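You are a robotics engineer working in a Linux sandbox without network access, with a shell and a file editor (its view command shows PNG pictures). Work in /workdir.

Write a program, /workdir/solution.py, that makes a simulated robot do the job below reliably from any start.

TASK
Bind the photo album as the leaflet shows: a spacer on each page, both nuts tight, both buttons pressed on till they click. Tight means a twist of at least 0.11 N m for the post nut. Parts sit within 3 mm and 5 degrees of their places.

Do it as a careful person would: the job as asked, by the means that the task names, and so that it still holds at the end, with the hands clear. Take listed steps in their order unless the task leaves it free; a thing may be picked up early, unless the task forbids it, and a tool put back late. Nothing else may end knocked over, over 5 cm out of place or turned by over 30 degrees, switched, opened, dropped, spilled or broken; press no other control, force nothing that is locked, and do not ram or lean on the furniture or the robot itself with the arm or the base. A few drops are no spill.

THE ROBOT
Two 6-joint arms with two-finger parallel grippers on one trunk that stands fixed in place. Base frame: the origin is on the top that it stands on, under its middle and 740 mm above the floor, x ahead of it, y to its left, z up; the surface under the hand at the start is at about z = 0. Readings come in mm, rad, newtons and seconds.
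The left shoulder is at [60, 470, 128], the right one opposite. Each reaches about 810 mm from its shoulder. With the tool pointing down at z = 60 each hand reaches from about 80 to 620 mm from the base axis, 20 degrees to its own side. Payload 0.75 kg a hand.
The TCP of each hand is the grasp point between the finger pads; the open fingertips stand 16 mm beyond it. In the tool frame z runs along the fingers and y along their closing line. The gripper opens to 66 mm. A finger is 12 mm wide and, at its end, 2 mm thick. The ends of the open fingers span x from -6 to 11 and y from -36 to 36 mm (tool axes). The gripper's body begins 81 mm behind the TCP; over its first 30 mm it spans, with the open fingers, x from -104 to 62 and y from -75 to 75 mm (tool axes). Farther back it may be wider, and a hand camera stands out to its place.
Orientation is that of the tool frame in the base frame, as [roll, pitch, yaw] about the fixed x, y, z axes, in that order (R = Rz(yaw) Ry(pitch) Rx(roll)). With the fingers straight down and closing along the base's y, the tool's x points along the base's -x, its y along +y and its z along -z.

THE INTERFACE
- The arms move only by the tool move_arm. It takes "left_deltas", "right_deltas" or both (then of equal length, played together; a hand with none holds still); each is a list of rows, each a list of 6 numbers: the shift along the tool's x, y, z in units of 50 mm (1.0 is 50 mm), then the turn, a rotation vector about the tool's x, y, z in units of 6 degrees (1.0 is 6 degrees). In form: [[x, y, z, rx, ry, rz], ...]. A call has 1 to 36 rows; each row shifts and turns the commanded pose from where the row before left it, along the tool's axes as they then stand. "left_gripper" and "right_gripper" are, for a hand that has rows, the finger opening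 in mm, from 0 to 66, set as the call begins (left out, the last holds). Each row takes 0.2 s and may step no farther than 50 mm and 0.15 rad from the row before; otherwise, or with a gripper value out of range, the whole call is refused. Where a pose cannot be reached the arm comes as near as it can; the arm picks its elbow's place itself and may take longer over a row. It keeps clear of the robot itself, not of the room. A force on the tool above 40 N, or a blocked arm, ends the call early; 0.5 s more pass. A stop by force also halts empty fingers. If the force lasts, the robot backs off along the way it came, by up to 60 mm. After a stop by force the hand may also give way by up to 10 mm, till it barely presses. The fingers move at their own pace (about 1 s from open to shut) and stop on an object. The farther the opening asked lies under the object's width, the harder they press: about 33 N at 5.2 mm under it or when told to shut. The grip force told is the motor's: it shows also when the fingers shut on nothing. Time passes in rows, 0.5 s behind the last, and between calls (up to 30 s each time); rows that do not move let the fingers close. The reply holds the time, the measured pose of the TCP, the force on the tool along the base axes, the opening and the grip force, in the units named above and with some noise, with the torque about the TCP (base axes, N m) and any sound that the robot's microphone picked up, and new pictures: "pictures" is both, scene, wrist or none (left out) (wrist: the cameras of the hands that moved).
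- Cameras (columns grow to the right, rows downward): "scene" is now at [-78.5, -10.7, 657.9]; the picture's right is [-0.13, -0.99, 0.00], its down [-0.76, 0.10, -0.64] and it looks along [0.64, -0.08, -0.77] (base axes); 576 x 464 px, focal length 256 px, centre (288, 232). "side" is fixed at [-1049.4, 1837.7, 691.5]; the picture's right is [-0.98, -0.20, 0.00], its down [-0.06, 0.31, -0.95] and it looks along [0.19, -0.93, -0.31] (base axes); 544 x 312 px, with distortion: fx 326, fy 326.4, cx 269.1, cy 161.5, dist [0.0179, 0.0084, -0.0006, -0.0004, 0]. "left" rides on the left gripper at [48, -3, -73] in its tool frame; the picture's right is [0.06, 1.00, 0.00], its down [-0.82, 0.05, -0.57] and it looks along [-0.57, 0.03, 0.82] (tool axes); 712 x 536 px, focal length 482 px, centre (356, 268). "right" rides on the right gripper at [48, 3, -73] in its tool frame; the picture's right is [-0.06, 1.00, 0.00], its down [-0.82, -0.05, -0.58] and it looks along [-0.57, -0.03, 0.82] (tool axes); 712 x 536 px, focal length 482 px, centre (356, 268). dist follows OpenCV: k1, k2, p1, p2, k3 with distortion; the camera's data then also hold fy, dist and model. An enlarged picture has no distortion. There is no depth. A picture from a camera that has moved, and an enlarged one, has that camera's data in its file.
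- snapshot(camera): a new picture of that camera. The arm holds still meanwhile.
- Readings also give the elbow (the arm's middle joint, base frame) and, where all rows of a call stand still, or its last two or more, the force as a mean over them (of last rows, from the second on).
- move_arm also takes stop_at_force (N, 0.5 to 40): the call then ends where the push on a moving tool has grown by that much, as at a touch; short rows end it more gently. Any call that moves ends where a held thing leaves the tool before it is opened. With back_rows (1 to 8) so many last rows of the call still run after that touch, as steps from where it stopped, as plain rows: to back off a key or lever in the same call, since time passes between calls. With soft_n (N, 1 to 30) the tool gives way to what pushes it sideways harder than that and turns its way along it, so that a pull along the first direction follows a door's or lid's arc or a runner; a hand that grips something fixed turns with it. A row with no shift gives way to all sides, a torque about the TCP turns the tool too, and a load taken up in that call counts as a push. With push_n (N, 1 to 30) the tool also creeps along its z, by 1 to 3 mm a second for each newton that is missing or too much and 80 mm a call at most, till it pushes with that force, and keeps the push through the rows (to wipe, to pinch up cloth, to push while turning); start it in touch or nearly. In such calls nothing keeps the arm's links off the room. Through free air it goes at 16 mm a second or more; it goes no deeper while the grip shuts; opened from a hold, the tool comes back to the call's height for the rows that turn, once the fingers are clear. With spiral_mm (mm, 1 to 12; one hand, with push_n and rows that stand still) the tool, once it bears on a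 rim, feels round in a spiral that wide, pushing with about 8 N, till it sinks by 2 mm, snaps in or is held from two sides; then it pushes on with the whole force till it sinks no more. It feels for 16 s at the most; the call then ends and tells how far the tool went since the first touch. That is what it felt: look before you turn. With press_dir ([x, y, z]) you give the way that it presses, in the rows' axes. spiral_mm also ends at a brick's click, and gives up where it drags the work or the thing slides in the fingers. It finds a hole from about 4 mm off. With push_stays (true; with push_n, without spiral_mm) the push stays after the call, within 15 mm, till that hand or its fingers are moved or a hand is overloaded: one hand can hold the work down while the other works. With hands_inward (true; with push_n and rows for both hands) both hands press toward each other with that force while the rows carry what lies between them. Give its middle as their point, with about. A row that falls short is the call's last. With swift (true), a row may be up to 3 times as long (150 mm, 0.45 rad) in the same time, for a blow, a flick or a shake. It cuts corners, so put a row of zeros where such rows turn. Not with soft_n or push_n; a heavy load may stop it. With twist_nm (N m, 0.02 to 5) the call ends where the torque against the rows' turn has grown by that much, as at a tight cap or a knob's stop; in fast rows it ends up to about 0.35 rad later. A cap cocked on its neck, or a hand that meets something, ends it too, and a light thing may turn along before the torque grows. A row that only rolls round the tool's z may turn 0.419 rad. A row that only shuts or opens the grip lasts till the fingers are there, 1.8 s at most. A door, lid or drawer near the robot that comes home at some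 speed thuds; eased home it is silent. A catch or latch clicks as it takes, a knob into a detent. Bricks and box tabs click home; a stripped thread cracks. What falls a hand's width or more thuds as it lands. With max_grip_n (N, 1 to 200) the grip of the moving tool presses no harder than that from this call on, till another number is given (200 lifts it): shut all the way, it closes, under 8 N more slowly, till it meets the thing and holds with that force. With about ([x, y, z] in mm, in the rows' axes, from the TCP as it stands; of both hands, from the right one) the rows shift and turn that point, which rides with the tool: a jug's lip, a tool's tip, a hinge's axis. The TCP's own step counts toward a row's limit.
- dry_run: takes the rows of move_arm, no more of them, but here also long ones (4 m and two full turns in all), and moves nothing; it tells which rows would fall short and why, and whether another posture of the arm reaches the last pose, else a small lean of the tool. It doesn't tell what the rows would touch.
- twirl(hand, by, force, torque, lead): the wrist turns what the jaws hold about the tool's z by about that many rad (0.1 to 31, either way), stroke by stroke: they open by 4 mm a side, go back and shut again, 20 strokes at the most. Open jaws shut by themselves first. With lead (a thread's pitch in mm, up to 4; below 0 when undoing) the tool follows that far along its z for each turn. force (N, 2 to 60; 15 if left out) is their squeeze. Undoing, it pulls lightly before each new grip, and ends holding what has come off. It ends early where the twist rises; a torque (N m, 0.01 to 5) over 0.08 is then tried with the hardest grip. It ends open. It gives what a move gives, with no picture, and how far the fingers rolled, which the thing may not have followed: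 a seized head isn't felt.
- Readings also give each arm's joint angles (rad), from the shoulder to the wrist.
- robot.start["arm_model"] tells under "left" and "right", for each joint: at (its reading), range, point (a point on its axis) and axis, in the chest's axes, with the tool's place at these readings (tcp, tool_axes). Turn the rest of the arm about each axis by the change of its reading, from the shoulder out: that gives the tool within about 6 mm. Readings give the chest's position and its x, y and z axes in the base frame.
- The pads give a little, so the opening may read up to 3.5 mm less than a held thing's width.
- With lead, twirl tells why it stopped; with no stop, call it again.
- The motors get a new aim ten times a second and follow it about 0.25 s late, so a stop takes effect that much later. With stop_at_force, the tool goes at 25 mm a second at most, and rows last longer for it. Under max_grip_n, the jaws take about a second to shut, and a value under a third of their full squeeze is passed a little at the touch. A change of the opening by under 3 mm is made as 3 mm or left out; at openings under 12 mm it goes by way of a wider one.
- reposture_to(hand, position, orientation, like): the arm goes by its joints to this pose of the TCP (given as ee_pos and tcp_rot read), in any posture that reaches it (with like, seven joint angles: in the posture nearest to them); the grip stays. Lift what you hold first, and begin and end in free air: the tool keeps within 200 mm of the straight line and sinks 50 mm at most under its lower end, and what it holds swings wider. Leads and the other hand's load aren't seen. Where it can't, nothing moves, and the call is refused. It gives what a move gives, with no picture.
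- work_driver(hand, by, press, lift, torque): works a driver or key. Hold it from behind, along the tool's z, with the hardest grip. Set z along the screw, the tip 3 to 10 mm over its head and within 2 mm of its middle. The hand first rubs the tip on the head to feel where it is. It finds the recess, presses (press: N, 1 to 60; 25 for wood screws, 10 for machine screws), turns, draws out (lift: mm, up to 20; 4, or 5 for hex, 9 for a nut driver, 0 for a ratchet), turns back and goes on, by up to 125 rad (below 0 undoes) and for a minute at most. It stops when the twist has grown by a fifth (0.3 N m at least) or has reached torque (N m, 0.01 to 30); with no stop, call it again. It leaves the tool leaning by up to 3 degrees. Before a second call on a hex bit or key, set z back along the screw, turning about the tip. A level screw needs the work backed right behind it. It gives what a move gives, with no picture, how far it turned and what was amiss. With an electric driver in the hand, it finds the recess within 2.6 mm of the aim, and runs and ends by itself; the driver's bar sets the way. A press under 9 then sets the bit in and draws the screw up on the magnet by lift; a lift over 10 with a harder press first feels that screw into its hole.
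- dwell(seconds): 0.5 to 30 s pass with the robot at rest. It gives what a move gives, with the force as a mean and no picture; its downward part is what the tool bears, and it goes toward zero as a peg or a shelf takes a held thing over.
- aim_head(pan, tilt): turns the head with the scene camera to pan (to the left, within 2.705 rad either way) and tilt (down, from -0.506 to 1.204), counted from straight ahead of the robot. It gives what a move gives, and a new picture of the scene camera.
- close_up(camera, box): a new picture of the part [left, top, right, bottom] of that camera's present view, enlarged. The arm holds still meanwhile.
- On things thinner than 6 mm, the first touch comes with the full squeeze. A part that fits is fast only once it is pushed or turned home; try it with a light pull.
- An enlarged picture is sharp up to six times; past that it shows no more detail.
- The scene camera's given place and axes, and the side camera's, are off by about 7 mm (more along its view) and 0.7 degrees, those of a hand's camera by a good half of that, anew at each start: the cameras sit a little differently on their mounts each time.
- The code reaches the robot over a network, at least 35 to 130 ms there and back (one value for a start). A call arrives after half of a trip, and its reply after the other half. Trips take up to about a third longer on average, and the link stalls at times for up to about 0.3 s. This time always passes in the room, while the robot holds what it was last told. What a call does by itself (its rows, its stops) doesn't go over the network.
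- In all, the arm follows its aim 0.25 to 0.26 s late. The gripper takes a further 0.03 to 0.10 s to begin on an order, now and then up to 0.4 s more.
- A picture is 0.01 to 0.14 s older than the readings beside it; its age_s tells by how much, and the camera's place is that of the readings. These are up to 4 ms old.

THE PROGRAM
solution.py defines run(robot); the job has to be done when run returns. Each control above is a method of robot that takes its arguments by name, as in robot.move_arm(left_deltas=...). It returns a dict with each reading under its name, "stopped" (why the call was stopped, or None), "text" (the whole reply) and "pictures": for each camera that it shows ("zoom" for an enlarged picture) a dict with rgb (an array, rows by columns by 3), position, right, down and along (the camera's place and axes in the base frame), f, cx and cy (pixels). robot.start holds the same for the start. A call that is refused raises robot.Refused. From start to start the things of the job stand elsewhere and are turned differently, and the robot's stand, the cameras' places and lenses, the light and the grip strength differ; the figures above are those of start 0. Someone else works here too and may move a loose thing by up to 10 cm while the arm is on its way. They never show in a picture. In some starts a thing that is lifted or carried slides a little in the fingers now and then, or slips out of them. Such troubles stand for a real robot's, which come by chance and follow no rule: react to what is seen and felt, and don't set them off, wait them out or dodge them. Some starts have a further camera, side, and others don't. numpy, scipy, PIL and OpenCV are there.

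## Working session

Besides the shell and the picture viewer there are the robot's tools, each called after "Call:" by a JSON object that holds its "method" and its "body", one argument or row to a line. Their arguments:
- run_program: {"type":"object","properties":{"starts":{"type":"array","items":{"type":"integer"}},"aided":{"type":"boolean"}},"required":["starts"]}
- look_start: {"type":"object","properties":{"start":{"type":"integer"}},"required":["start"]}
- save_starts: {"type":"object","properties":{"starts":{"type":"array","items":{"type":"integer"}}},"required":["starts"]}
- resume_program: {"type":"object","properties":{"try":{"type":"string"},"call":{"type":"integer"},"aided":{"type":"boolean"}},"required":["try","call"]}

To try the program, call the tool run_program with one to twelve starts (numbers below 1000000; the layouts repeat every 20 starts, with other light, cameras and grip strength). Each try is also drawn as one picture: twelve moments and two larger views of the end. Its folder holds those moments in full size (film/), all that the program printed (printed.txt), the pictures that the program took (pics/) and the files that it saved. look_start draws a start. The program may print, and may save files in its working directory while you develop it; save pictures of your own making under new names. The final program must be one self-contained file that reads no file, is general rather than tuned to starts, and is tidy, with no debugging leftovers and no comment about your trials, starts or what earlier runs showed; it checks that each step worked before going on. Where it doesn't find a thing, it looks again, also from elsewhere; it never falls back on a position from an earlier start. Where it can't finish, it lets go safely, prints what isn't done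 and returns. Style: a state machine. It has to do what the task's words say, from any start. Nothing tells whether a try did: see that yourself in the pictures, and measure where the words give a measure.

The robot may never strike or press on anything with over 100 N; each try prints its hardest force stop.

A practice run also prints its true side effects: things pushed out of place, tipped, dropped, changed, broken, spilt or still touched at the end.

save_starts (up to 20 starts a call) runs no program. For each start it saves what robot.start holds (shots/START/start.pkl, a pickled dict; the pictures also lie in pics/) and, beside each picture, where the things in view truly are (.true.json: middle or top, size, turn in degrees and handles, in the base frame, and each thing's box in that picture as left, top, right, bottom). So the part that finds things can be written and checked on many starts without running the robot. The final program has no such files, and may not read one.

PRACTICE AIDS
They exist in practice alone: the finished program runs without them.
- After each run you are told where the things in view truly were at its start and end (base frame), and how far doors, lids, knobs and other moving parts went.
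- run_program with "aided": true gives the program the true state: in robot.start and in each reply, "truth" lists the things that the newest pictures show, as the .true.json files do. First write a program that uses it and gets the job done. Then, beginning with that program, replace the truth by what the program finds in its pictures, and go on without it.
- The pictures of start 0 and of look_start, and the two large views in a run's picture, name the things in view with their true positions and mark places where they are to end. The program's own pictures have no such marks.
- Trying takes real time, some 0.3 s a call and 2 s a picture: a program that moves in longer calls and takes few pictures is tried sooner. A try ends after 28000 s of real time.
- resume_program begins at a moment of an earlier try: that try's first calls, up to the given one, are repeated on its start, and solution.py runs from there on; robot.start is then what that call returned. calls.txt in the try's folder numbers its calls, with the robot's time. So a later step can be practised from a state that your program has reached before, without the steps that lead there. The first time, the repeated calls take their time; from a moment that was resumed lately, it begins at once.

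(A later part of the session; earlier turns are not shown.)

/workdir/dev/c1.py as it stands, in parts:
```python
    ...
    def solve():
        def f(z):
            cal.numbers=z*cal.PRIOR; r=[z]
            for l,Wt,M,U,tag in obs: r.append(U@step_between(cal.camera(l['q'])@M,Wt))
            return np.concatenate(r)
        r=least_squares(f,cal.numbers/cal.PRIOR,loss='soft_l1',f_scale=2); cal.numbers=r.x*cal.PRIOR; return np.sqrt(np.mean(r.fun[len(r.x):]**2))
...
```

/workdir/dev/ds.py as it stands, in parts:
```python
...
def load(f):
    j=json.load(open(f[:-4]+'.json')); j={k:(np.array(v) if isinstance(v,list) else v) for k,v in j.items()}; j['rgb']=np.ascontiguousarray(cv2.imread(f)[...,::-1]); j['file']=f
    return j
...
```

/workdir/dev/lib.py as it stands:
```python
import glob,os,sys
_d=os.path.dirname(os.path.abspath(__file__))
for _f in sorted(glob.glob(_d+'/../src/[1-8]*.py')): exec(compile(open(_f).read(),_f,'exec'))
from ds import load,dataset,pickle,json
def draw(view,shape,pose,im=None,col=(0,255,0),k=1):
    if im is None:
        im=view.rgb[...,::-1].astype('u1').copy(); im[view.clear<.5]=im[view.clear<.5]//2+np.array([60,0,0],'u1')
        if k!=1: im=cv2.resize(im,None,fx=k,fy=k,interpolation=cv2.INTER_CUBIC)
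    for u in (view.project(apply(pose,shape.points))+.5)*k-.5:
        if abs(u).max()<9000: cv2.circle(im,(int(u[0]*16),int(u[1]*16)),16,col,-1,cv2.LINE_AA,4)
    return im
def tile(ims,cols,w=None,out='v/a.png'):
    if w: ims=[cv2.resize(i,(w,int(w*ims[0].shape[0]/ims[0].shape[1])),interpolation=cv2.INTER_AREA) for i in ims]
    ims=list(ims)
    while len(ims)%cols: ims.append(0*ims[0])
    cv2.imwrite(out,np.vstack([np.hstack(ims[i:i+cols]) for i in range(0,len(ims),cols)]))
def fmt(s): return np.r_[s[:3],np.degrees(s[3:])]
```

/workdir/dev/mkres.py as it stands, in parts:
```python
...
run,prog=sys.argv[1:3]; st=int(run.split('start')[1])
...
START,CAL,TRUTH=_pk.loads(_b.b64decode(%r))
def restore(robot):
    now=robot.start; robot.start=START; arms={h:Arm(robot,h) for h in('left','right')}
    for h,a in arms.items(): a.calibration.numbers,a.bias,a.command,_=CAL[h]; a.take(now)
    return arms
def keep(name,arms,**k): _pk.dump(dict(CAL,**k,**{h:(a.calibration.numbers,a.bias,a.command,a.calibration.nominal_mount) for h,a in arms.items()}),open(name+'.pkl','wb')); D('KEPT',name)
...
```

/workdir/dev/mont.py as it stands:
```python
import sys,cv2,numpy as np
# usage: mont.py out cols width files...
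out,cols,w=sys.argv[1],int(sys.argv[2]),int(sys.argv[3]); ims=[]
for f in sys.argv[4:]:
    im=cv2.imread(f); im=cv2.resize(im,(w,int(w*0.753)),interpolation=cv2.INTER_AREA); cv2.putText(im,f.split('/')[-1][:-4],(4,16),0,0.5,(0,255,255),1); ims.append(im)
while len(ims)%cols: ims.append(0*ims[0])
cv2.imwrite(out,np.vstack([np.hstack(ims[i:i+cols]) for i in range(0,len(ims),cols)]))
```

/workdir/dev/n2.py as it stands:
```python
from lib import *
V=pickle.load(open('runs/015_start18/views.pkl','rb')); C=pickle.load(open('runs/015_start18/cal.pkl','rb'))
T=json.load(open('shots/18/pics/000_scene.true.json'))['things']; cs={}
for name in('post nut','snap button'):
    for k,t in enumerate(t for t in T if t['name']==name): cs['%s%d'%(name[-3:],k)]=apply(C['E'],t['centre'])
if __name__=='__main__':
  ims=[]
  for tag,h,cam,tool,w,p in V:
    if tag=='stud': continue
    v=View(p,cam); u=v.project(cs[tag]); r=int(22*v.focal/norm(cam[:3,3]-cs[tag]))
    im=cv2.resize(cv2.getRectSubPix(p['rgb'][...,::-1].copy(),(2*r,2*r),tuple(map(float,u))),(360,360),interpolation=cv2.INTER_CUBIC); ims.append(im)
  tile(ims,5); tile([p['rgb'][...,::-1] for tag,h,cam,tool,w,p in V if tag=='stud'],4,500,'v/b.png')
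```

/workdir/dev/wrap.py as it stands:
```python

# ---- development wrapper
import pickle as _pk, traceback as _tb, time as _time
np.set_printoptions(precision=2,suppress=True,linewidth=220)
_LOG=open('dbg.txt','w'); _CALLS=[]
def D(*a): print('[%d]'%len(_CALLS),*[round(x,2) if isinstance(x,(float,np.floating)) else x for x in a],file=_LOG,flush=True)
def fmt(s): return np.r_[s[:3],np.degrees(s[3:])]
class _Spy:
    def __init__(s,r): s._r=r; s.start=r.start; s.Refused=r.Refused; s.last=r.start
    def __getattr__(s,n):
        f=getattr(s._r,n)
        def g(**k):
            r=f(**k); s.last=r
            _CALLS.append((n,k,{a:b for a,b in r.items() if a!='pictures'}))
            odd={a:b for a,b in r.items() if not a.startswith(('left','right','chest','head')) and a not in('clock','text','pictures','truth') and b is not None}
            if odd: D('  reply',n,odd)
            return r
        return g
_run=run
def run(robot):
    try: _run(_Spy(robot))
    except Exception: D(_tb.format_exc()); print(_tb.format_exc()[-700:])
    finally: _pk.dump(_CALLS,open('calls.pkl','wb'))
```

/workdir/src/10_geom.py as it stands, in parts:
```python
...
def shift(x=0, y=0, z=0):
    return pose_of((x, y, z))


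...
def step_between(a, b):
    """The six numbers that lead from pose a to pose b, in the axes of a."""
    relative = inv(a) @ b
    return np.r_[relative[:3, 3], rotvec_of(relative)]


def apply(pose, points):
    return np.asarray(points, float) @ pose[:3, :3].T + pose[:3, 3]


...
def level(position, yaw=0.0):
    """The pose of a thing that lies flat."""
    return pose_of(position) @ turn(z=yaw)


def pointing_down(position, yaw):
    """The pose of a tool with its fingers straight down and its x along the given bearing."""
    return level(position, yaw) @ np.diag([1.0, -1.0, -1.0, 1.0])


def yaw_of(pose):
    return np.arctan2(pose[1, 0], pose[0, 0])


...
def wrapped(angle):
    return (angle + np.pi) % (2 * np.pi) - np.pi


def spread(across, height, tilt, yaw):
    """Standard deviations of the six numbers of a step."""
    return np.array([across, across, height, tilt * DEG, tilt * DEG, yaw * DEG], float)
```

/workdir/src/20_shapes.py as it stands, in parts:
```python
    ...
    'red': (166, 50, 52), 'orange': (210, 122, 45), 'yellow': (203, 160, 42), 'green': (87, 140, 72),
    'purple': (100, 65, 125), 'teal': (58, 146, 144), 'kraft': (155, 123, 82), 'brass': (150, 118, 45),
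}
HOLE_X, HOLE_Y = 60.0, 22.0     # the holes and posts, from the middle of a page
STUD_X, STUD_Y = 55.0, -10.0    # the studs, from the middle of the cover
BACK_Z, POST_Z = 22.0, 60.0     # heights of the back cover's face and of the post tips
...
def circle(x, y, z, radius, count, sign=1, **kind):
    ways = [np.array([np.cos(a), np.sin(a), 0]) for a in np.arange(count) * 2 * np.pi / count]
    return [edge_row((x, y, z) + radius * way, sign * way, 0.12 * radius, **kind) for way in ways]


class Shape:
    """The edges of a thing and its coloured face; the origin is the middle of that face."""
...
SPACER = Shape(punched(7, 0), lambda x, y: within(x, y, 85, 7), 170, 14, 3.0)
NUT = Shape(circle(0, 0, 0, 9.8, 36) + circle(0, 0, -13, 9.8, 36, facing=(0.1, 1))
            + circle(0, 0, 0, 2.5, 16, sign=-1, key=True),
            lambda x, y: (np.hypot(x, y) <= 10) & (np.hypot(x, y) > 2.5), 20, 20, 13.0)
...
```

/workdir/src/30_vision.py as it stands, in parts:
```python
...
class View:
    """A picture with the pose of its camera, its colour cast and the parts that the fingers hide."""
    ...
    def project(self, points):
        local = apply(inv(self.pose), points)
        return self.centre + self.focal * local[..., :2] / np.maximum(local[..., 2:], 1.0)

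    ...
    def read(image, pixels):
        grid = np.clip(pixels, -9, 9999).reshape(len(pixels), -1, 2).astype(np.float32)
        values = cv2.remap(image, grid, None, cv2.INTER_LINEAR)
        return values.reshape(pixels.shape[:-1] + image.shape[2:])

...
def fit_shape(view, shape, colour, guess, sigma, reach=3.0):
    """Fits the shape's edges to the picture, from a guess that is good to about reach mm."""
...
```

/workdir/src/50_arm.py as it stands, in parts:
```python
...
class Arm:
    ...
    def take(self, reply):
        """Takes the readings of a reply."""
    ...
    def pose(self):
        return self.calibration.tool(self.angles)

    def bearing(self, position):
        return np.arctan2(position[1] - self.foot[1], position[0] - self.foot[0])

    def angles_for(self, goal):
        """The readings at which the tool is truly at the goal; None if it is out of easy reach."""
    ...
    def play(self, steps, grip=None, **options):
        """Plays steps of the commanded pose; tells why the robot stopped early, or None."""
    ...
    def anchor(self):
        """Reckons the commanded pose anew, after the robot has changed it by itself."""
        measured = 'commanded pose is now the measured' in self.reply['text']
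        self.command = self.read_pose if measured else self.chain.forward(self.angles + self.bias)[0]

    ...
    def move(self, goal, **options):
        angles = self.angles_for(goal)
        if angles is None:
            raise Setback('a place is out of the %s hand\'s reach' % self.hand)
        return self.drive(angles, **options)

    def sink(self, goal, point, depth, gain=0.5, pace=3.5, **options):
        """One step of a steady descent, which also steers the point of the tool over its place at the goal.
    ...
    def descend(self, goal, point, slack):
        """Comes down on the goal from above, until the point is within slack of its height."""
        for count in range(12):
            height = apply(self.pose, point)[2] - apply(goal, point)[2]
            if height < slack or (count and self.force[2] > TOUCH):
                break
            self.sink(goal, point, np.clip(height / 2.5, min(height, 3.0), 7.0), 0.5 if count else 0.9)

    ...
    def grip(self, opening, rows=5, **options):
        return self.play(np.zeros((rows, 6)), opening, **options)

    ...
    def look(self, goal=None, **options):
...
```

View /workdir/v/a.png

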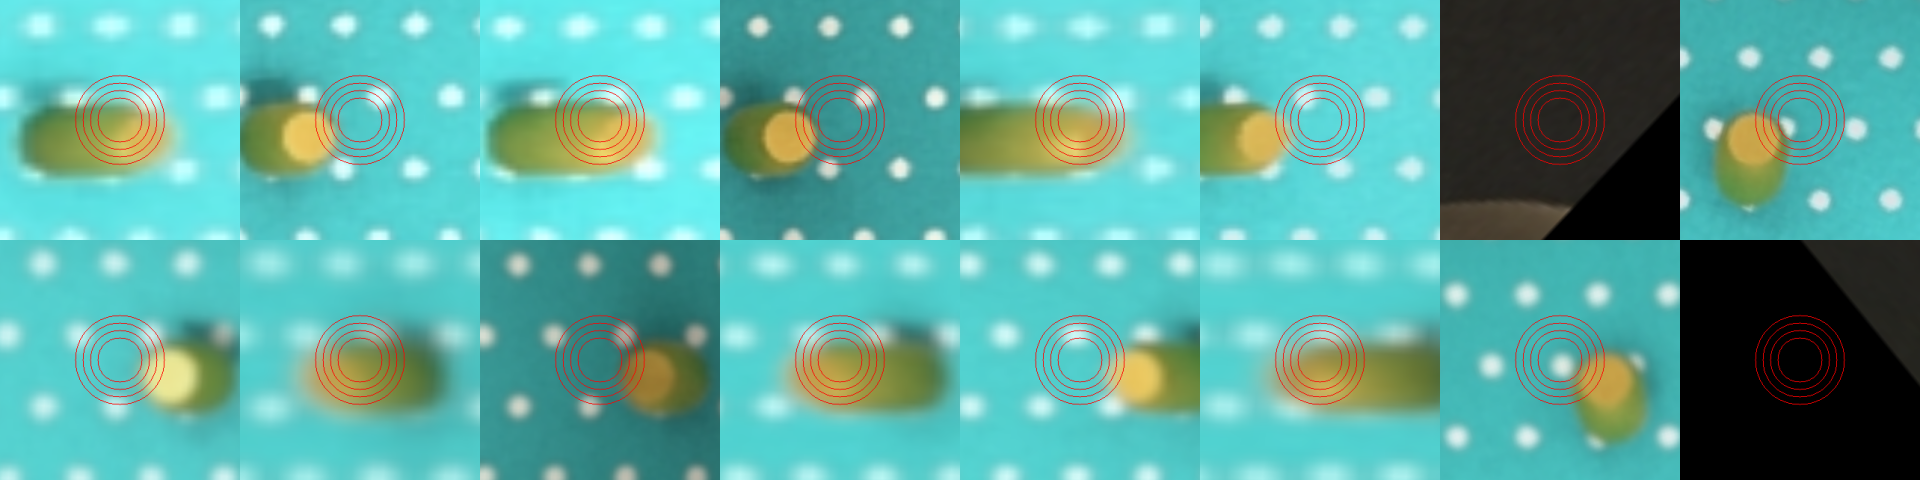

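```bash
cd /workdir; cat > dev/n4.py <<'EOF'
from n2 import *
from scipy import ndimage as ndi
def rect(v,pose,half=16,k=12):
    x,y=np.meshgrid(np.arange(-half*k,half*k+1)/k,-np.arange(-half*k,half*k+1)/k)
    return v.read(v.rgb,v.project(apply(pose,np.stack([x,y,0*x],-1))))[...,::-1].astype('u1').copy()
ims=[]
for key,top in(('nut0',21),('nut1',13),('ton1',10)):
    rays=[];vs=[]
    for tag,h,cam,tool,w,p in V:
        if tag!=key: continue
        v=View(p,cam); g=level(np.r_[cs[tag][:2],top]); im=rect(v,g,8); gr=im[...,2].astype(float)
        m=gr<(np.median(gr)+gr.min())/2; L,n=ndi.label(m); keep=[i for i in range(1,n+1) if not (L[[0,-1]]==i).any() and not (L[:,[0,-1]]==i).any() and (L==i).sum()>100]; m=np.isin(L,keep)
        yy,xx=np.nonzero(m); P=apply(g,(xx.mean()/12-8,8-yy.mean()/12,0)); d=P-cam[:3,3]; rays.append((cam[:3,3],d/norm(d))); vs.append(v)
        print(key,len(keep),'r',np.sqrt(m.sum()/len(keep)/np.pi).round(1)/12, 'ring',np.sqrt((xx.var()+yy.var()))/12)
    A=sum(np.eye(3)-np.outer(d,d) for o,d in rays); X=np.linalg.solve(A,sum((np.eye(3)-np.outer(d,d))@o for o,d in rays))
    print(key,X,X-cs[key],'res',[round(norm(np.cross(X-o,d)),2) for o,d in rays])
    for v in vs:
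        X2=X.copy()
        im=rect(v,level(X2),20,9)
        for r in((2.7,9.5,10) if 'nut' in key else (10.5,13)): cv2.ellipse(im,(180,180),(int(r*9),int(r*9)),0,0,360,(255,0,0),1)
        for dz in((-13,) if 'nut' in key else (1,-3,-5)):
            Q=apply(level(X2),[(np.cos(a)*(10 if 'nut' in key else 13),np.sin(a)*(10 if 'nut' in key else 13),dz) for a in np.arange(24)*np.pi/12]); o=v.pose[:3,3]
            Q=o+(Q-o)*((X2[2]-o[2])/(Q[:,2:]-o[2]))-X2
            for q in Q: cv2.circle(im,(int(180+q[0]*9),int(180-q[1]*9)),1,(0,255,0) if dz!=-3 else (0,0,255),-1)
        ims.append(im)
tile(ims,5)
EOF
OMP_NUM_THREADS=1 python3 dev/n4.py
```

```text
nut0 1 r 2.65 ring 1.875078648031816
nut0 1 r 2.6999999999999997 ring 1.907412707017196
nut0 1 r 2.725 ring 1.9253616061449763
nut0 1 r 2.658333333333333 ring 1.8795905508338564
nut0 1 r 2.725 ring 1.9249579480632388
nut0 [298.28 372.17  20.76] [-2.59 -0.5   6.76] res [np.float64(0.17), np.float64(0.13), np.float64(0.07), np.float64(0.23), np.float64(0.36)]
nut1 1 r 2.5749999999999997 ring 1.822751631344681
nut1 1 r 2.8000000000000003 ring 1.979484247984506
nut1 1 r 1.5083333333333335 ring 1.1550166995881186
nut1 1 r 2.7083333333333335 ring 1.9167580710275889
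nut1 1 r 2.766666666666667 ring 1.955262258322999
nut1 [185.23 205.15  14.5 ] [-1.48 -1.1   7.5 ] res [np.float64(0.47), np.float64(0.22), np.float64(1.24), np.float64(0.15), np.float64(0.58)]
ton1 4 r 1.125 ring 3.880084667046382
ton1 4 r 1.2166666666666666 ring 3.911336133910728
ton1 0 r nan ring nan
ton1 4 r 1.1416666666666666 ring 3.9119995802748426
ton1 4 r 1.1916666666666667 ring 3.894490974654978
ton1 [nan nan nan] [nan nan nan] res [np.float64(nan), np.float64(nan), np.float64(nan), np.float64(nan), np.float64(nan)]/workdir/dev/n4.py:13: RuntimeWarning: Mean of empty slice.
  yy,xx=np.nonzero(m); P=apply(g,(xx.mean()/12-8,8-yy.mean()/12,0)); d=P-cam[:3,3]; rays.append((cam[:3,3],d/norm(d))); vs.append(v)
numpy/_core/_methods.py:144: RuntimeWarning: invalid value encountered in scalar divide
  ret = ret.dtype.type(ret / rcount)
/workdir/dev/n4.py:14: RuntimeWarning: invalid value encountered in scalar divide
  print(key,len(keep),'r',np.sqrt(m.sum()/len(keep)/np.pi).round(1)/12, 'ring',np.sqrt((xx.var()+yy.var()))/12)
/workdir/dev/n4.py:14: RuntimeWarning: Degrees of freedom <= 0 for slice
  print(key,len(keep),'r',np.sqrt(m.sum()/len(keep)/np.pi).round(1)/12, 'ring',np.sqrt((xx.var()+yy.var()))/12)
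numpy/_core/_methods.py:180: RuntimeWarning: invalid value encountered in divide
  arrmean = um.true_divide(arrmean, div, out=arrmean,
numpy/_core/_methods.py:214: RuntimeWarning: invalid value encountered in scalar divide
  ret = ret.dtype.type(ret / rcount)
Traceback (most recent call last):
  File "/workdir/dev/n4.py", line 24, in <module>
    for q in Q: cv2.circle(im,(int(180+q[0]*9),int(180-q[1]*9)),1,(0,255,0) if dz!=-3 else (0,0,255),-1)
                               ~~~^^^^^^^^^^^^
ValueError: cannot convert float NaN to integer
```

View /workdir/v/a.png

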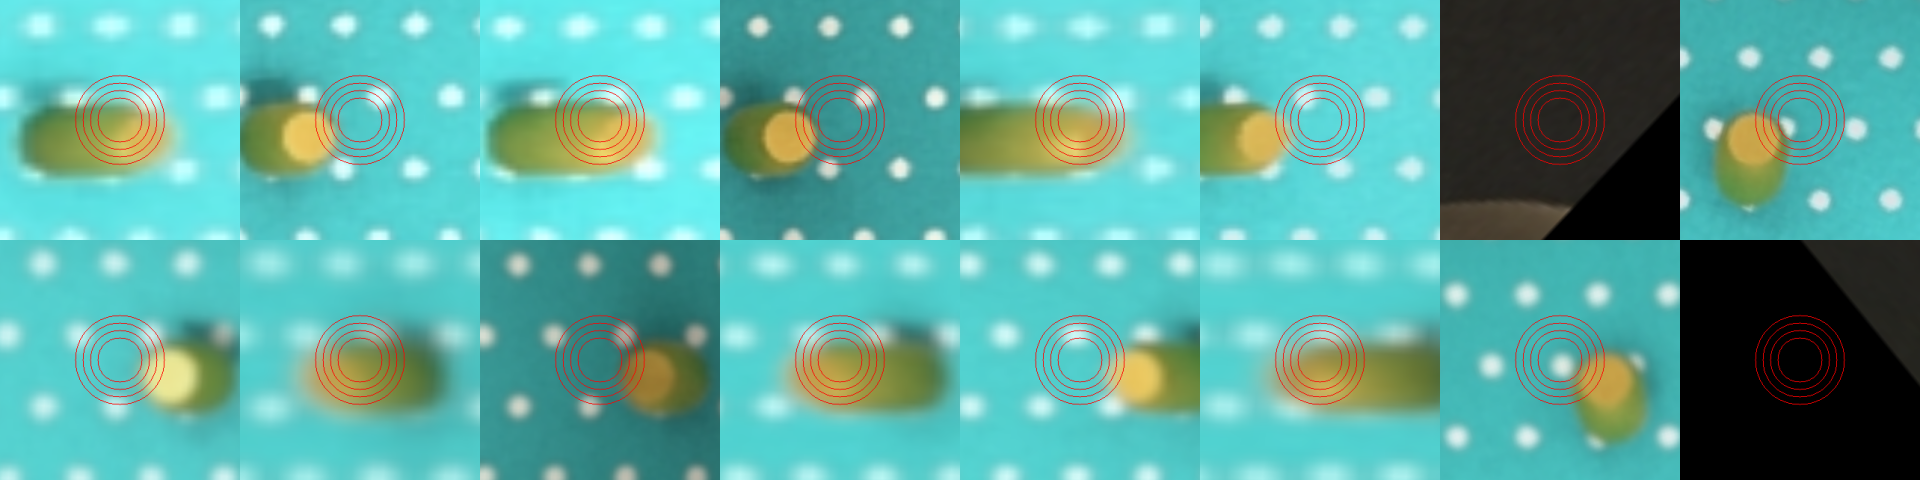

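```bash
cd /workdir; sed -i 's/        yy,xx=np.nonzero(m); P=/        vs.append(v)\n        if len(vs)==3 and key!="nut0": continue\n        yy,xx=np.nonzero(m); P=/; s/; vs.append(v)$//' dev/n4.py; OMP_NUM_THREADS=1 python3 dev/n4.py | grep res
```

```text
nut0 [298.28 372.17  20.76] [-2.59 -0.5   6.76] res [np.float64(0.17), np.float64(0.13), np.float64(0.07), np.float64(0.23), np.float64(0.36)]
nut1 [185.54 204.63  13.9 ] [-1.17 -1.62  6.9 ] res [np.float64(0.17), np.float64(0.12), np.float64(0.17), np.float64(0.13)]
ton1 [ 191.33 -231.74   10.17] [-0.24  0.06  4.17] res [np.float64(0.35), np.float64(0.24), np.float64(0.13), np.float64(0.14)]
```

View /workdir/v/a.png

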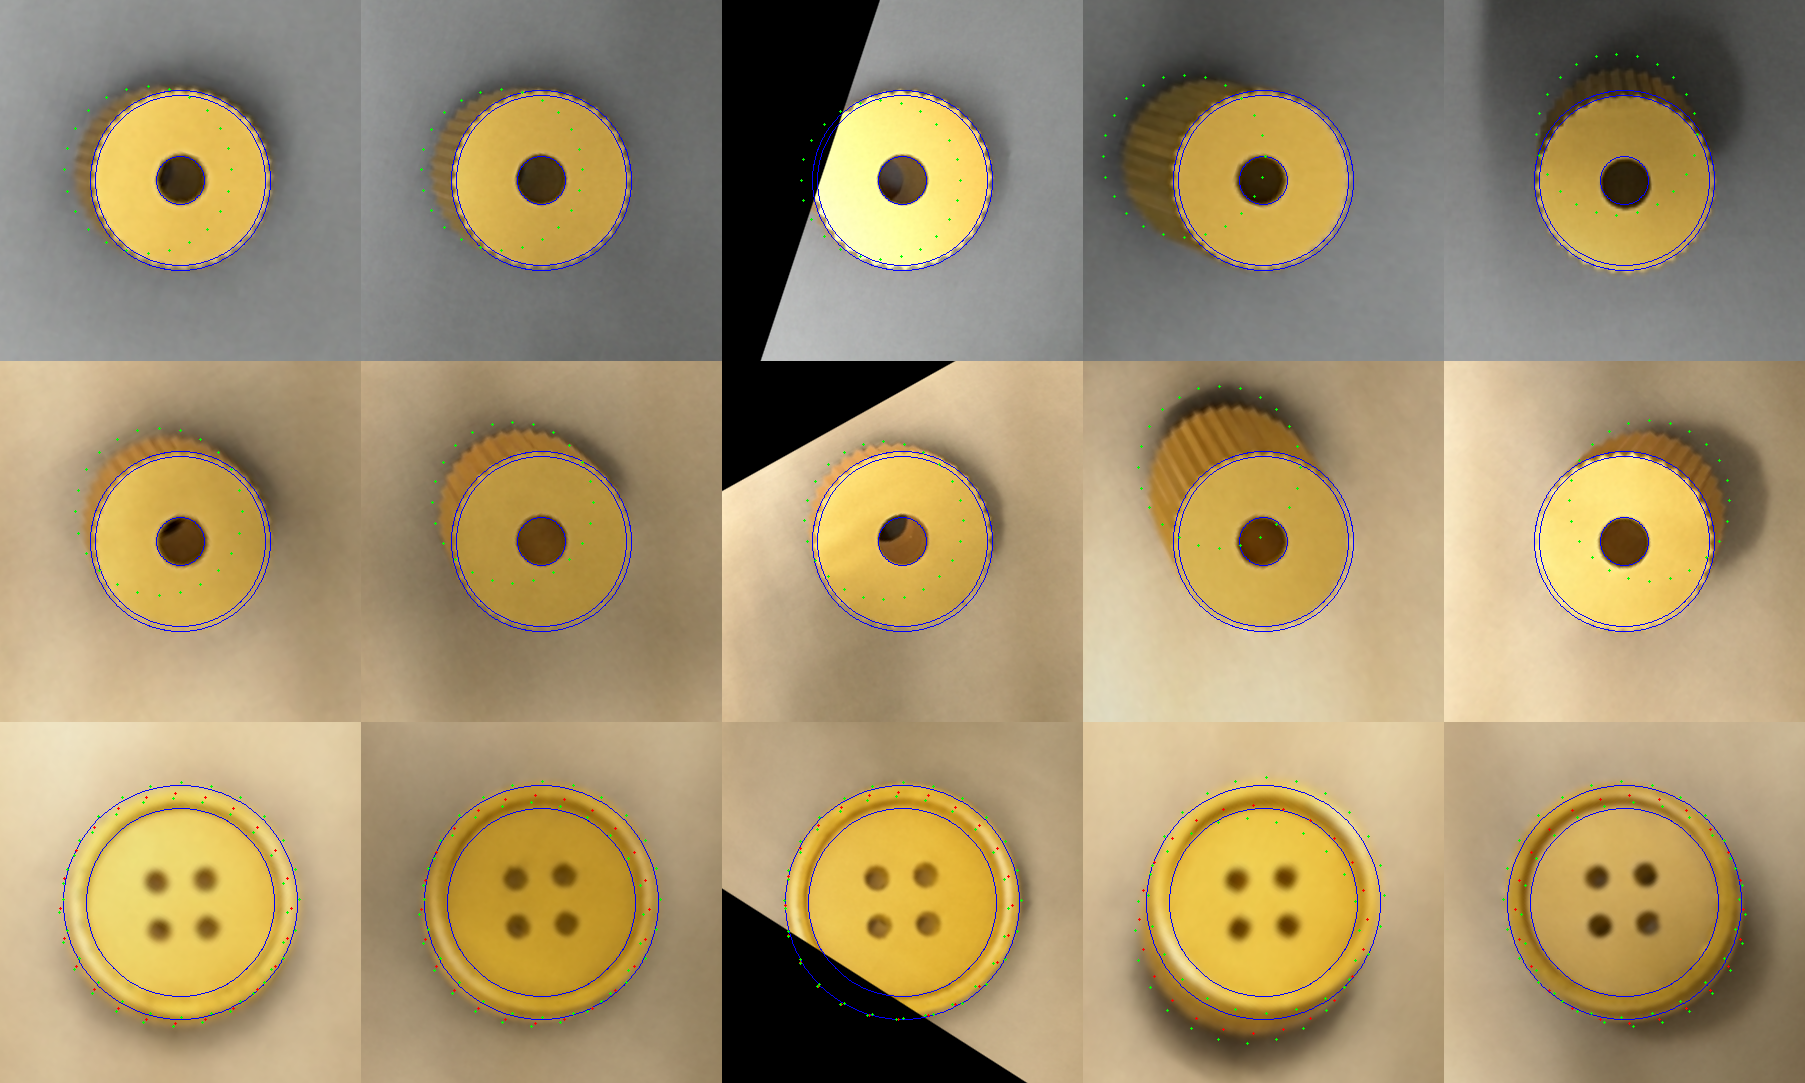

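```bash
cd /workdir
python3 - <<'EOF'
s=open('src/20_shapes.py').read()
a=s.index("NUT = Shape")
s=s[:a]+'''NUT = Shape(circle(0, 0, 0, 9.75, 36) + circle(0, 0, -10, 9.75, 36, facing=(0.2, 1))
            + circle(0, 0, 0, 2.7, 16, sign=-1, key=True),
            lambda x, y: (np.hypot(x, y) <= 10) & (np.hypot(x, y) > 2.7), 20, 20, 13.0)
BUTTON = Shape(circle(0, 0, 0, 13, 48, facing=(-1, 0.1)) + circle(0, 0, -4, 13, 48, facing=(0.1, 1)),
               lambda x, y: np.hypot(x, y) <= 13, 26, 26, 10.0)
'''
s=s.replace("STUD_X, STUD_Y = 55.0, -10.0","STUD_X, STUD_Y = 58.0, -11.0").replace("'brass': (150, 118, 45)","'brass': (208, 170, 76)")
open('src/20_shapes.py','w').write(s)
EOF
cat > dev/n5.py <<'EOF'
def park(arm):
    p=arm.pose; p[2,3]=max(p[2,3],130); arm.move(pointing_down(p[:3,3],yaw_of(p))) if arm.angles_for(pointing_down(p[:3,3],yaw_of(p))) is not None else None
    arm.move(pointing_down((250,arm.side*330,190),np.pi))
def F(tag,f,g): D(tag,f.support,f.count,f.keys,f.off_colour,fmt(step_between(g,f.pose))); return f.pose
def S(a,tag): D(tag,'F',a.force,'T',np.array(a.reply[a.hand+'_wrist_torque']),'w',a.width,a.reply[a.hand+'_gripper_force'],'q6',a.angles[5])
def pick(a,shape,colour,c,deep):
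    g=pointing_down(c,a.bearing(c)+np.pi); part=level(c)
    a.move(shift(z=110)@g,grip=40)
    for h in(70,28):
        v=a.look(shift(z=h)@g); part=level(F('see',fit_shape(v,shape,colour,part,spread(3,.5,.5,1),4),part)[:3,3]); g=pointing_down(part[:3,3]+(0,0,16-deep),yaw_of(g))
    pt=np.array([0,0,16-deep]); a.descend(g,pt,1); D('down',fmt(step_between(g,a.pose))); a.grip(shape.width-4.5); S(a,'shut'); D(fmt(step_between(g,a.pose)))
    held=inv(a.pose)@part; a.move(shift(z=25)@g,pace=10); a.move(shift(z=90)@g); return held
def run(robot):
    arms=restore(robot); album,E=CAL['album'],CAL['E']; a=arms['left']
    t=[t for t in TRUTH if t['name']=='post nut'][0]
    held=pick(a,NUT,'brass',np.r_[apply(E,t['centre'])[:2],21],10)
    post=apply(album,(-60,22,38))+(0,-1,0); yaw=a.bearing(post)+np.pi
    g=pointing_down(post+(0,0,19),yaw); a.move(shift(z=35)@g); v=a.look(shift(z=18)@g,pace=10)
    held=inv(a.pose)@F('inhand',fit_shape(v,NUT,'brass',a.pose@held,spread(1.5,.5,2,1),2),a.pose@held); pt=apply(held,(0,0,-13)); D('pt',pt)
    g=pointing_down(post,yaw)@shift(*-pt); err=lambda:apply(a.pose,pt)-post
    a.descend(shift(z=3)@g,pt,1.5); D('above',err())
    for k in range(6):
        a.sink(g,pt,3); D('push',err()); S(a,'')
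        if a.force[2]>6: break
    v=a.look(); F('inhand',fit_shape(v,NUT,'brass',a.pose@held,spread(1.5,.5,2,1),2),a.pose@held); keep('placed',arms)
    for k in range(8):
        r=robot.twirl(hand='left',by=6.28,lead=1.0,force=15,torque=0.15); a.take(r); a.anchor(); D(r['text'][:330]); D('after',err()); S(a,'')
        v=a.look(); g0=level(post+(0,0,9)); F('nut',fit_shape(v,NUT,'brass',a.pose@held,spread(1.5,2,2,1),3),g0); D([t for t in a.reply['truth'] if t['name']=='post nut'])
        if r['stopped'] or 'twist' in r['text'][:330]: break
    a.move(shift(z=40)@a.pose,grip=40); a.look(shift(z=50)@g@shift(60)); park(a)
EOF
python3 dev/mkres.py 013_start18 dev/n5.py
```

```text
(no output)
```

Call:
{"method": "resume_program", "body": {
  "try": "013_start18",
  "call": 299,
  "aided": true
}}

```text
start 18: the program ran to its end; ended at 617 s after 29 calls; force stops 0; side effects: al nut0 is still touched; picture: runs/016_start18/film.png
truly, at the start (base frame, mm): album page middle [360.0, -282.0, 19.0], turned -90.0 degrees; spacer strip middle [405.0, 392.0, 18.0], turned 0.0 degrees; album page middle [270.0, 222.0, 19.0], turned -90.0 degrees; spacer strip middle [405.0, 362.0, 18.0], turned 0.0 degrees; album page middle [450.0, 222.0, 19.0], turned -90.0 degrees; spacer strip middle [405.0, 332.0, 18.0], turned 0.0 degrees; album page middle [270.0, -282.0, 19.0], turned -90.0 degrees; spacer strip middle [405.0, -398.0, 18.0], turned 0.0 degrees; album page middle [360.0, 222.0, 19.0], turned -90.0 degrees; spacer strip middle [405.0, -440.0, 18.0], turned 0.0 degrees; front cover middle [450.0, -282.0, 21.0], turned -90.0 degrees; post nut middle [292.0, 370.0, 14.0], turned -90.0 degrees; post nut middle [173.0, 207.0, 7.0],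 turned -127.0 degrees; snap button middle [335.0, -479.0, 6.0], turned -57.0 degrees; snap button middle [165.0, -231.0, 6.0], turned -179.0 degrees; right page board middle [360.0, -330.0, 8.0], turned -90.0 degrees
truly, at the end (base frame, mm): album page middle [374.0, -30.0, 24.0], turned -90.0 degrees; spacer strip middle [397.0, -29.0, 45.0], turned -90.0 degrees; album page middle [374.0, -29.0, 29.0], turned -90.0 degrees; spacer strip middle [396.0, -29.0, 35.0], turned -90.0 degrees; album page middle [374.0, -29.0, 34.0], turned -90.0 degrees; spacer strip middle [396.0, -29.0, 30.0], turned -90.0 degrees; album page middle [374.0, -29.0, 39.0], turned -90.0 degrees; spacer strip middle [396.0, -30.0, 25.0], turned 90.0 degrees; album page middle [375.0, -30.0, 44.0], turned -90.0 degrees; spacer strip middle [396.0, -29.0, 40.0], turned 90.0 degrees; front cover middle [374.0, -30.0, 51.0], turned -90.0 degrees; post nut middle [396.0, 31.0, 61.0], turned 9.0 degrees; post nut middle [173.0, 207.0, 7.0], turned -127.0 degrees; snap button middle [335.0, -479.0, 6.0], turned -57.0 degrees; snap button middle [165.0, -231.0, 6.0], turned -179.0 degrees; back cover middle [374.0, -29.0, 39.0], turned -90.0 degrees
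Traceback (most recent call last):
  File "solution.py", line 645, in run
    try: _run(_Spy(robot))
         ~~~~^^^^^^^^^^^^^
  File "solution.py", line 624, in run
    a.move(shift(z=40)@a.pose,grip=40); a.look(shift(z=50)@g@shift(60)); park(a)
    ~~~~~~^^^^^^^^^^^^^^^^^^^^^^^^^^^^
  File "solution.py", line 528, in move
    raise Setback('a place is out of the %s hand\'s reach' % self.hand)
<run_path>.Setback: a place is out of the left hand's reach
```

```bash
cd /workdir; cat runs/$(ls runs | tail -1)/dbg.txt | cut -c1-420
```

```text
[2] see 1.0 56 1.0 0.06 [-2.42 -0.45 -0.97 -0.12 -0.26 -0.  ]
[3] see 1.0 60 1.0 0.01 [ 0.45 -0.4  -0.51 -0.05 -0.61  0.  ]
[10] down [ 0.05  0.06  0.62  0.07 -0.12 -0.14]
[11] shut F [ 0.9 -0.7  2.9] T [-0.03 -0.03  0.  ] w 19.2 17.9 q6 -0.03
[11] [ 0.76  0.09  1.82  0.2   0.17 -0.02]
[15] inhand 0.88 44 0.75 0.12 [-0.1   0.5  -0.14 -0.29 -1.21 -0.  ]
[15] pt [-0.81  0.44 17.31]
[18] above [0.19 1.13 3.53]
[19] push [0.53 0.77 2.81]
[19]  F [ 4.4 -6.  -0.2] T [ 0.    0.07 -0.04] w 19.2 18.2 q6 -0.01
[20] push [ 0.07 -0.42  2.71]
[20]  F [ 1.  -1.7 -1.4] T [-0.02 -0.08 -0.03] w 19.2 18.5 q6 -0.01
[21] push [ 0.73 -0.35  0.53]
[21]  F [ 5.5 -7.8  1.1] T [ 0.03  0.05 -0.05] w 19.2 18.2 q6 -0.01
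[22] push [ 0.86 -0.33 -2.35]
[22]  F [ 7.1 -8.1  0.7] T [ 0.04  0.09 -0.04] w 19.2 18.2 q6 -0.01
[23] push [ 0.18  0.27 -5.77]
[23]  F [ 5.6 -6.8  2. ] T [ 0.06  0.04 -0.09] w 19.2 18.6 q6 -0.01
[24] push [ 0.2   0.23 -5.87]
[24]  F [ 6.5 -8.5  4.5] T [ 0.17  0.06 -0.12] w 19.2 18.4 q6 -0.01
[25] inhand 0.81 38 0.75 0.12 [ 0.09 -0.1  -0.4  -0.2  -0.54  0.  ]
[25] KEPT placed
[26]   reply twirl {'fingers rolled': 4.171, 'strokes': 4}
[26] clock: 579.7
left_ee_pos: [396.8, 23.2, 80.4]
left_tcp_rot: [3.086, -0.028, -0.813]
left_wrist_force: [4.2, -4.1, 1.7]
left_mean force: [1.92, -1.75, 0.76]
left_wrist_torque: [0.13, -0.01, 0.04]
left_gripper_width: 65.9
left_gripper_force: 0.1
left_joint angles: [0.906, 0.78, 0.0, 0.855, 0.052, 1.471, -3.054]
left_elbow: [216.1,
[26] after [ 1.03 -3.91  0.43]
[26]  F [ 4.2 -4.1  1.7] T [ 0.13 -0.01  0.04] w 65.9 0.1 q6 -3.05
[27] nut 0.94 58 1.0 0.35 [ -1.47   1.21  -2.36   2.6   -0.11 156.36]
[27] [{'name': 'post nut', 'centre': [397.0, 30.0, 61.0], 'size': [20.0, 20.0, 13.0], 'yaw': 4.0, 'tilt': 0, 'foot_top_z': [54.0, 67.0]}, {'name': 'post nut', 'centre': [173.0, 207.0, 7.0], 'size': [20.0, 20.0, 13.0], 'yaw': -127.0, 'tilt': 0, 'foot_top_z': [0.0, 13.0]}]
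[28]   reply twirl {'stopped': 'the arm has no room for the strokes', 'fingers rolled': 0.052, 'strokes': 3}
[28] clock: 615.7
left_ee_pos: [397.9, 24.4, 82.1]
left_tcp_rot: [3.099, -0.028, -0.817]
left_wrist_force: [1.5, -0.8, 0.5]
left_wrist_torque: [0.05, 0.06, 0.0]
left_gripper_width: 17.3
left_gripper_force: 14.1
left_joint angles: [0.908, 0.78, 0.0, 0.85, 0.04, 1.478, -3.054]
left_elbow: [216.1, 270.0, 299.0]
right_ee_pos: [219.1, -33
[28] after [ 2.31 -2.55  2.31]
[28]  F [ 1.5 -0.8  0.5] T [0.05 0.06 0.  ] w 17.3 14.1 q6 -3.06
[29] nut 0.98 43 1.0 0.22 [ -1.71   1.44  -1.35   1.59  -1.19 155.91]
[29] [{'name': 'post nut', 'centre': [396.0, 31.0, 61.0], 'size': [20.0, 20.0, 13.0], 'yaw': 9.0, 'tilt': 0, 'foot_top_z': [55.0, 68.0]}, {'name': 'post nut', 'centre': [173.0, 207.0, 7.0], 'size': [20.0, 20.0, 13.0], 'yaw': -127.0, 'tilt': 0, 'foot_top_z': [0.0, 13.0]}]
[29] Traceback (most recent call last):
  File "solution.py", line 645, in run
    try: _run(_Spy(robot))
         ~~~~^^^^^^^^^^^^^
  File "solution.py", line 624, in run
    a.move(shift(z=40)@a.pose,grip=40); a.look(shift(z=50)@g@shift(60)); park(a)
    ~~~~~~^^^^^^^^^^^^^^^^^^^^^^^^^^^^
  File "solution.py", line 528, in move
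    raise Setback('a place is out of the %s hand\'s reach' % self.hand)
<run_path>.Setback: a place is out of the left hand's reach
```

```bash
cd /workdir; python3 - <<'EOF'
import pickle
C=pickle.load(open('runs/016_start18/calls.pkl','rb'))
for n,k,r in C[24:]:
    print(n,{a:b for a,b in k.items()}); print('   ',[l for l in r['text'].split('\n') if not l.startswith(('right','chest','head'))])
s=pickle.load(open('shots/18/start.pkl','rb'))
for h in('left','right'): print(s['arm_model'][h]['range'])
EOF
tail -5 runs/016_start18/calls.txt; P=runs/016_start18/pics; python3 dev/mont.py v/a.png 2 712 $(ls $P/*left.png | sort -V | tail -4)
```

```text
move_arm {'left_deltas': [[0.0, 0.0, 0.0, 0.0, 0.0, 0.0], [0.0, 0.0, 0.0, 0.0, 0.0, 0.0]], 'pictures': 'wrist'}
    ['clock: 517.7', 'left_ee_pos: [394.8, 27.9, 74.2]', 'left_tcp_rot: [-3.075, 0.026, 2.244]', 'left_wrist_force: [6.4, -7.1, 5.1]', 'left_mean force: [6.86, -8.23, 4.36]', 'left_wrist_torque: [0.2, 0.06, -0.14]', 'left_gripper_width: 19.2', 'left_gripper_force: 17.9', 'left_joint angles: [0.899, 0.764, 0.0, 0.904, 0.066, 1.447, -0.007]', 'left_elbow: [216.0, 274.1, 303.1]', "left joints allow a turn about the tool's z of: [2.967, -2.967]"]
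twirl {'hand': 'left', 'by': 6.28, 'lead': 1.0, 'force': 15, 'torque': 0.15}
    ['clock: 579.7', 'left_ee_pos: [396.8, 23.2, 80.4]', 'left_tcp_rot: [3.086, -0.028, -0.813]', 'left_wrist_force: [4.2, -4.1, 1.7]', 'left_mean force: [1.92, -1.75, 0.76]', 'left_wrist_torque: [0.13, -0.01, 0.04]', 'left_gripper_width: 65.9', 'left_gripper_force: 0.1', 'left_joint angles: [0.906, 0.78, 0.0, 0.855, 0.052, 1.471, -3.054]', 'left_elbow: [216.1, 271.1, 299.0]', 'fingers rolled: 4.171', 'strokes: 4']
move_arm {'left_deltas': [[0.0, 0.0, 0.0, 0.0, 0.0, 0.0], [0.0, 0.0, 0.0, 0.0, 0.0, 0.0]], 'pictures': 'wrist'}
    ['clock: 580.7', 'left_ee_pos: [396.7, 23.2, 80.3]', 'left_tcp_rot: [3.086, -0.028, -0.813]', 'left_wrist_force: [3.6, -4.6, 1.0]', 'left_mean force: [3.8, -4.6, 1.51]', 'left_wrist_torque: [0.1, 0.0, 0.03]', 'left_gripper_width: 65.9', 'left_gripper_force: 0.1', 'left_joint angles: [0.906, 0.78, 0.0, 0.857, 0.052, 1.471, -3.054]', 'left_elbow: [216.1, 271.1, 299.0]', "left joints allow a turn about the tool's z of: [0.0, -6.109]"]
twirl {'hand': 'left', 'by': 6.28, 'lead': 1.0, 'force': 15, 'torque': 0.15}
    ['clock: 615.7', 'left_ee_pos: [397.9, 24.4, 82.1]', 'left_tcp_rot: [3.099, -0.028, -0.817]', 'left_wrist_force: [1.5, -0.8, 0.5]', 'left_wrist_torque: [0.05, 0.06, 0.0]', 'left_gripper_width: 17.3', 'left_gripper_force: 14.1', 'left_joint angles: [0.908, 0.78, 0.0, 0.85, 0.04, 1.478, -3.054]', 'left_elbow: [216.1, 270.0, 299.0]', 'fingers rolled: 0.052', 'strokes: 3', 'stopped: the arm has no room for the strokes']
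move_arm {'left_deltas': [[0.0, 0.0, 0.0, 0.0, 0.0, 0.0], [0.0, 0.0, 0.0, 0.0, 0.0, 0.0]], 'pictures': 'wrist'}
    ['clock: 616.7', 'left_ee_pos: [398.2, 23.9, 82.2]', 'left_tcp_rot: [3.1, -0.031, -0.822]', 'left_wrist_force: [1.0, -0.6, 0.9]', 'left_mean force: [0.34, 0.62, 0.09]', 'left_wrist_torque: [0.05, 0.03, 0.05]', 'left_gripper_width: 16.5', 'left_gripper_force: 32.8', 'left_joint angles: [0.908, 0.78, 0.0, 0.85, 0.04, 1.477, -3.06]', 'left_elbow: [216.1, 270.0, 299.0]', "left joints allow a turn about the tool's z of: [0.0, -6.109]"]
[[-3.05433, 3.05433], [-1.81514, 1.22173], [0.0, 0.0], [0.03491, 3.10669], [-3.05433, 3.05433], [-1.8326, 2.19911], [-3.05433, 3.05433]]
[[-3.05433, 3.05433], [-1.81514, 1.22173], [0.0, 0.0], [0.03491, 3.10669], [-3.05433, 3.05433], [-1.8326, 2.19911], [-3.05433, 3.05433]]
324 517.7 s move_arm
325 579.7 s twirl
326 580.7 s move_arm
327 615.7 s twirl
328 616.7 s move_arm
```

View /workdir/v/a.png

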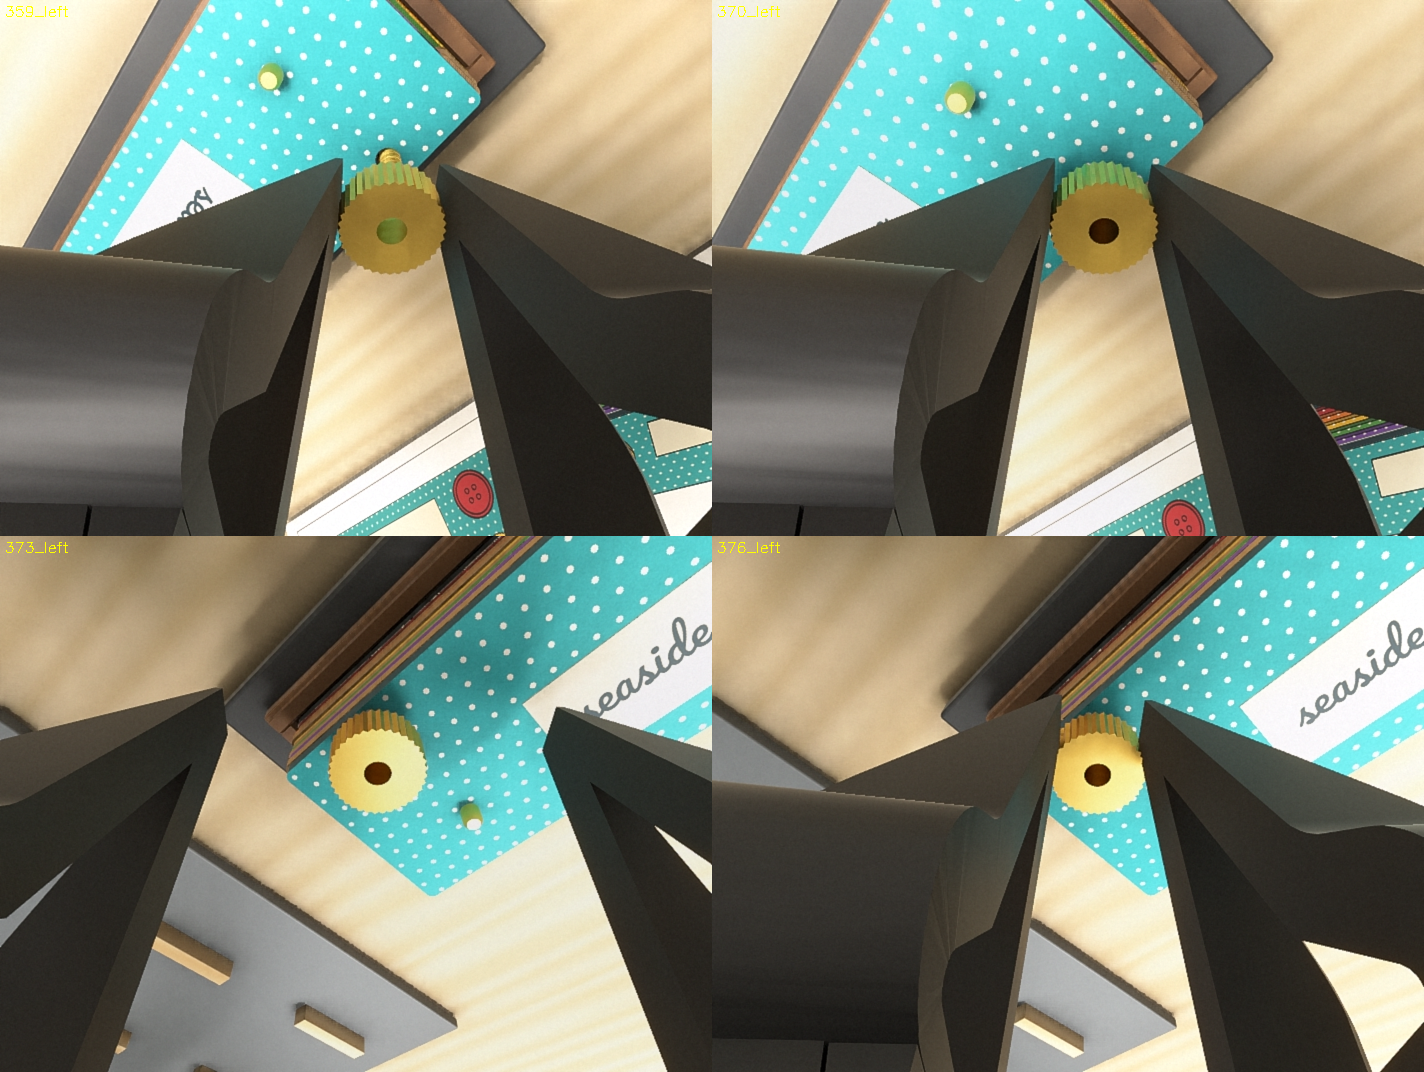

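```bash
cd /workdir; python3 - <<'EOF'
s=open('dev/n5.py').read()
a=s.index("    v=a.look(); F('inhand'")
s=s[:a]+'''    def nut(tag):
        v=a.look(); g0=level(apply(a.pose,pt)+(0,0,13)); f=fit_shape(v,NUT,'brass',g0,spread(1.5,2,.3,1),3)
        D(tag,f.support,f.count,'nut',f.pose[:3,3]-post,'tool',err(),[(t['centre'],t['yaw'],t['foot_top_z']) for t in a.reply['truth'] if t['name']=='post nut' and t['centre'][2]>40]); return f.pose
    twist=lambda:wrapped(yaw_of(a.pose)-yaw)
    nut('placed'); tight=False
    for k in range(7):
        for part in range(2):
            by=(twist()+2.7)/(2-part); n=int(np.ceil(by/.3))
            st=a.play([[0,0,.15*by/n,0,0,by/n]]*n,twist_nm=.15); S(a,'turned %.2f'%twist()); D('   ',err())
            if st: tight=True; break
        p=nut('stroke')
        if tight: break
        a.grip(28,rows=2); a.play([[0,0,0,0,0,-.415]]*13); S(a,'back %.2f'%twist())
        g=pointing_down(np.r_[p[:2,3],p[2,3]+6],yaw_of(a.pose)); D('   off',fmt(step_between(g,a.pose)))
        if norm(step_between(g,a.pose)[:3])>1.2: a.move(g); D('   off',fmt(step_between(g,a.pose)))
        a.grip(15.5,rows=3); S(a,'shut')
    for tw,grip in((.15,15.5),(.25,15.5),(.35,15.5),(.35,0),(.6,0)):
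        if twist()<-2.3:
            a.grip(28,rows=2); a.play([[0,0,0,0,0,-.4]]*7); a.grip(grip,rows=3)
        st=a.play([[0,0,0,0,0,.03]]*15,grip,twist_nm=tw); S(a,'tight %.2f %.2f'%(tw,twist())); nut('   ')
    a.grip(36); a.play([[0,0,-10,0,0,0]]*4); park(a)
'''
open('dev/n6.py','w').write(s)
EOF
python3 dev/mkres.py 013_start18 dev/n6.py
```

```text
(no output)
```

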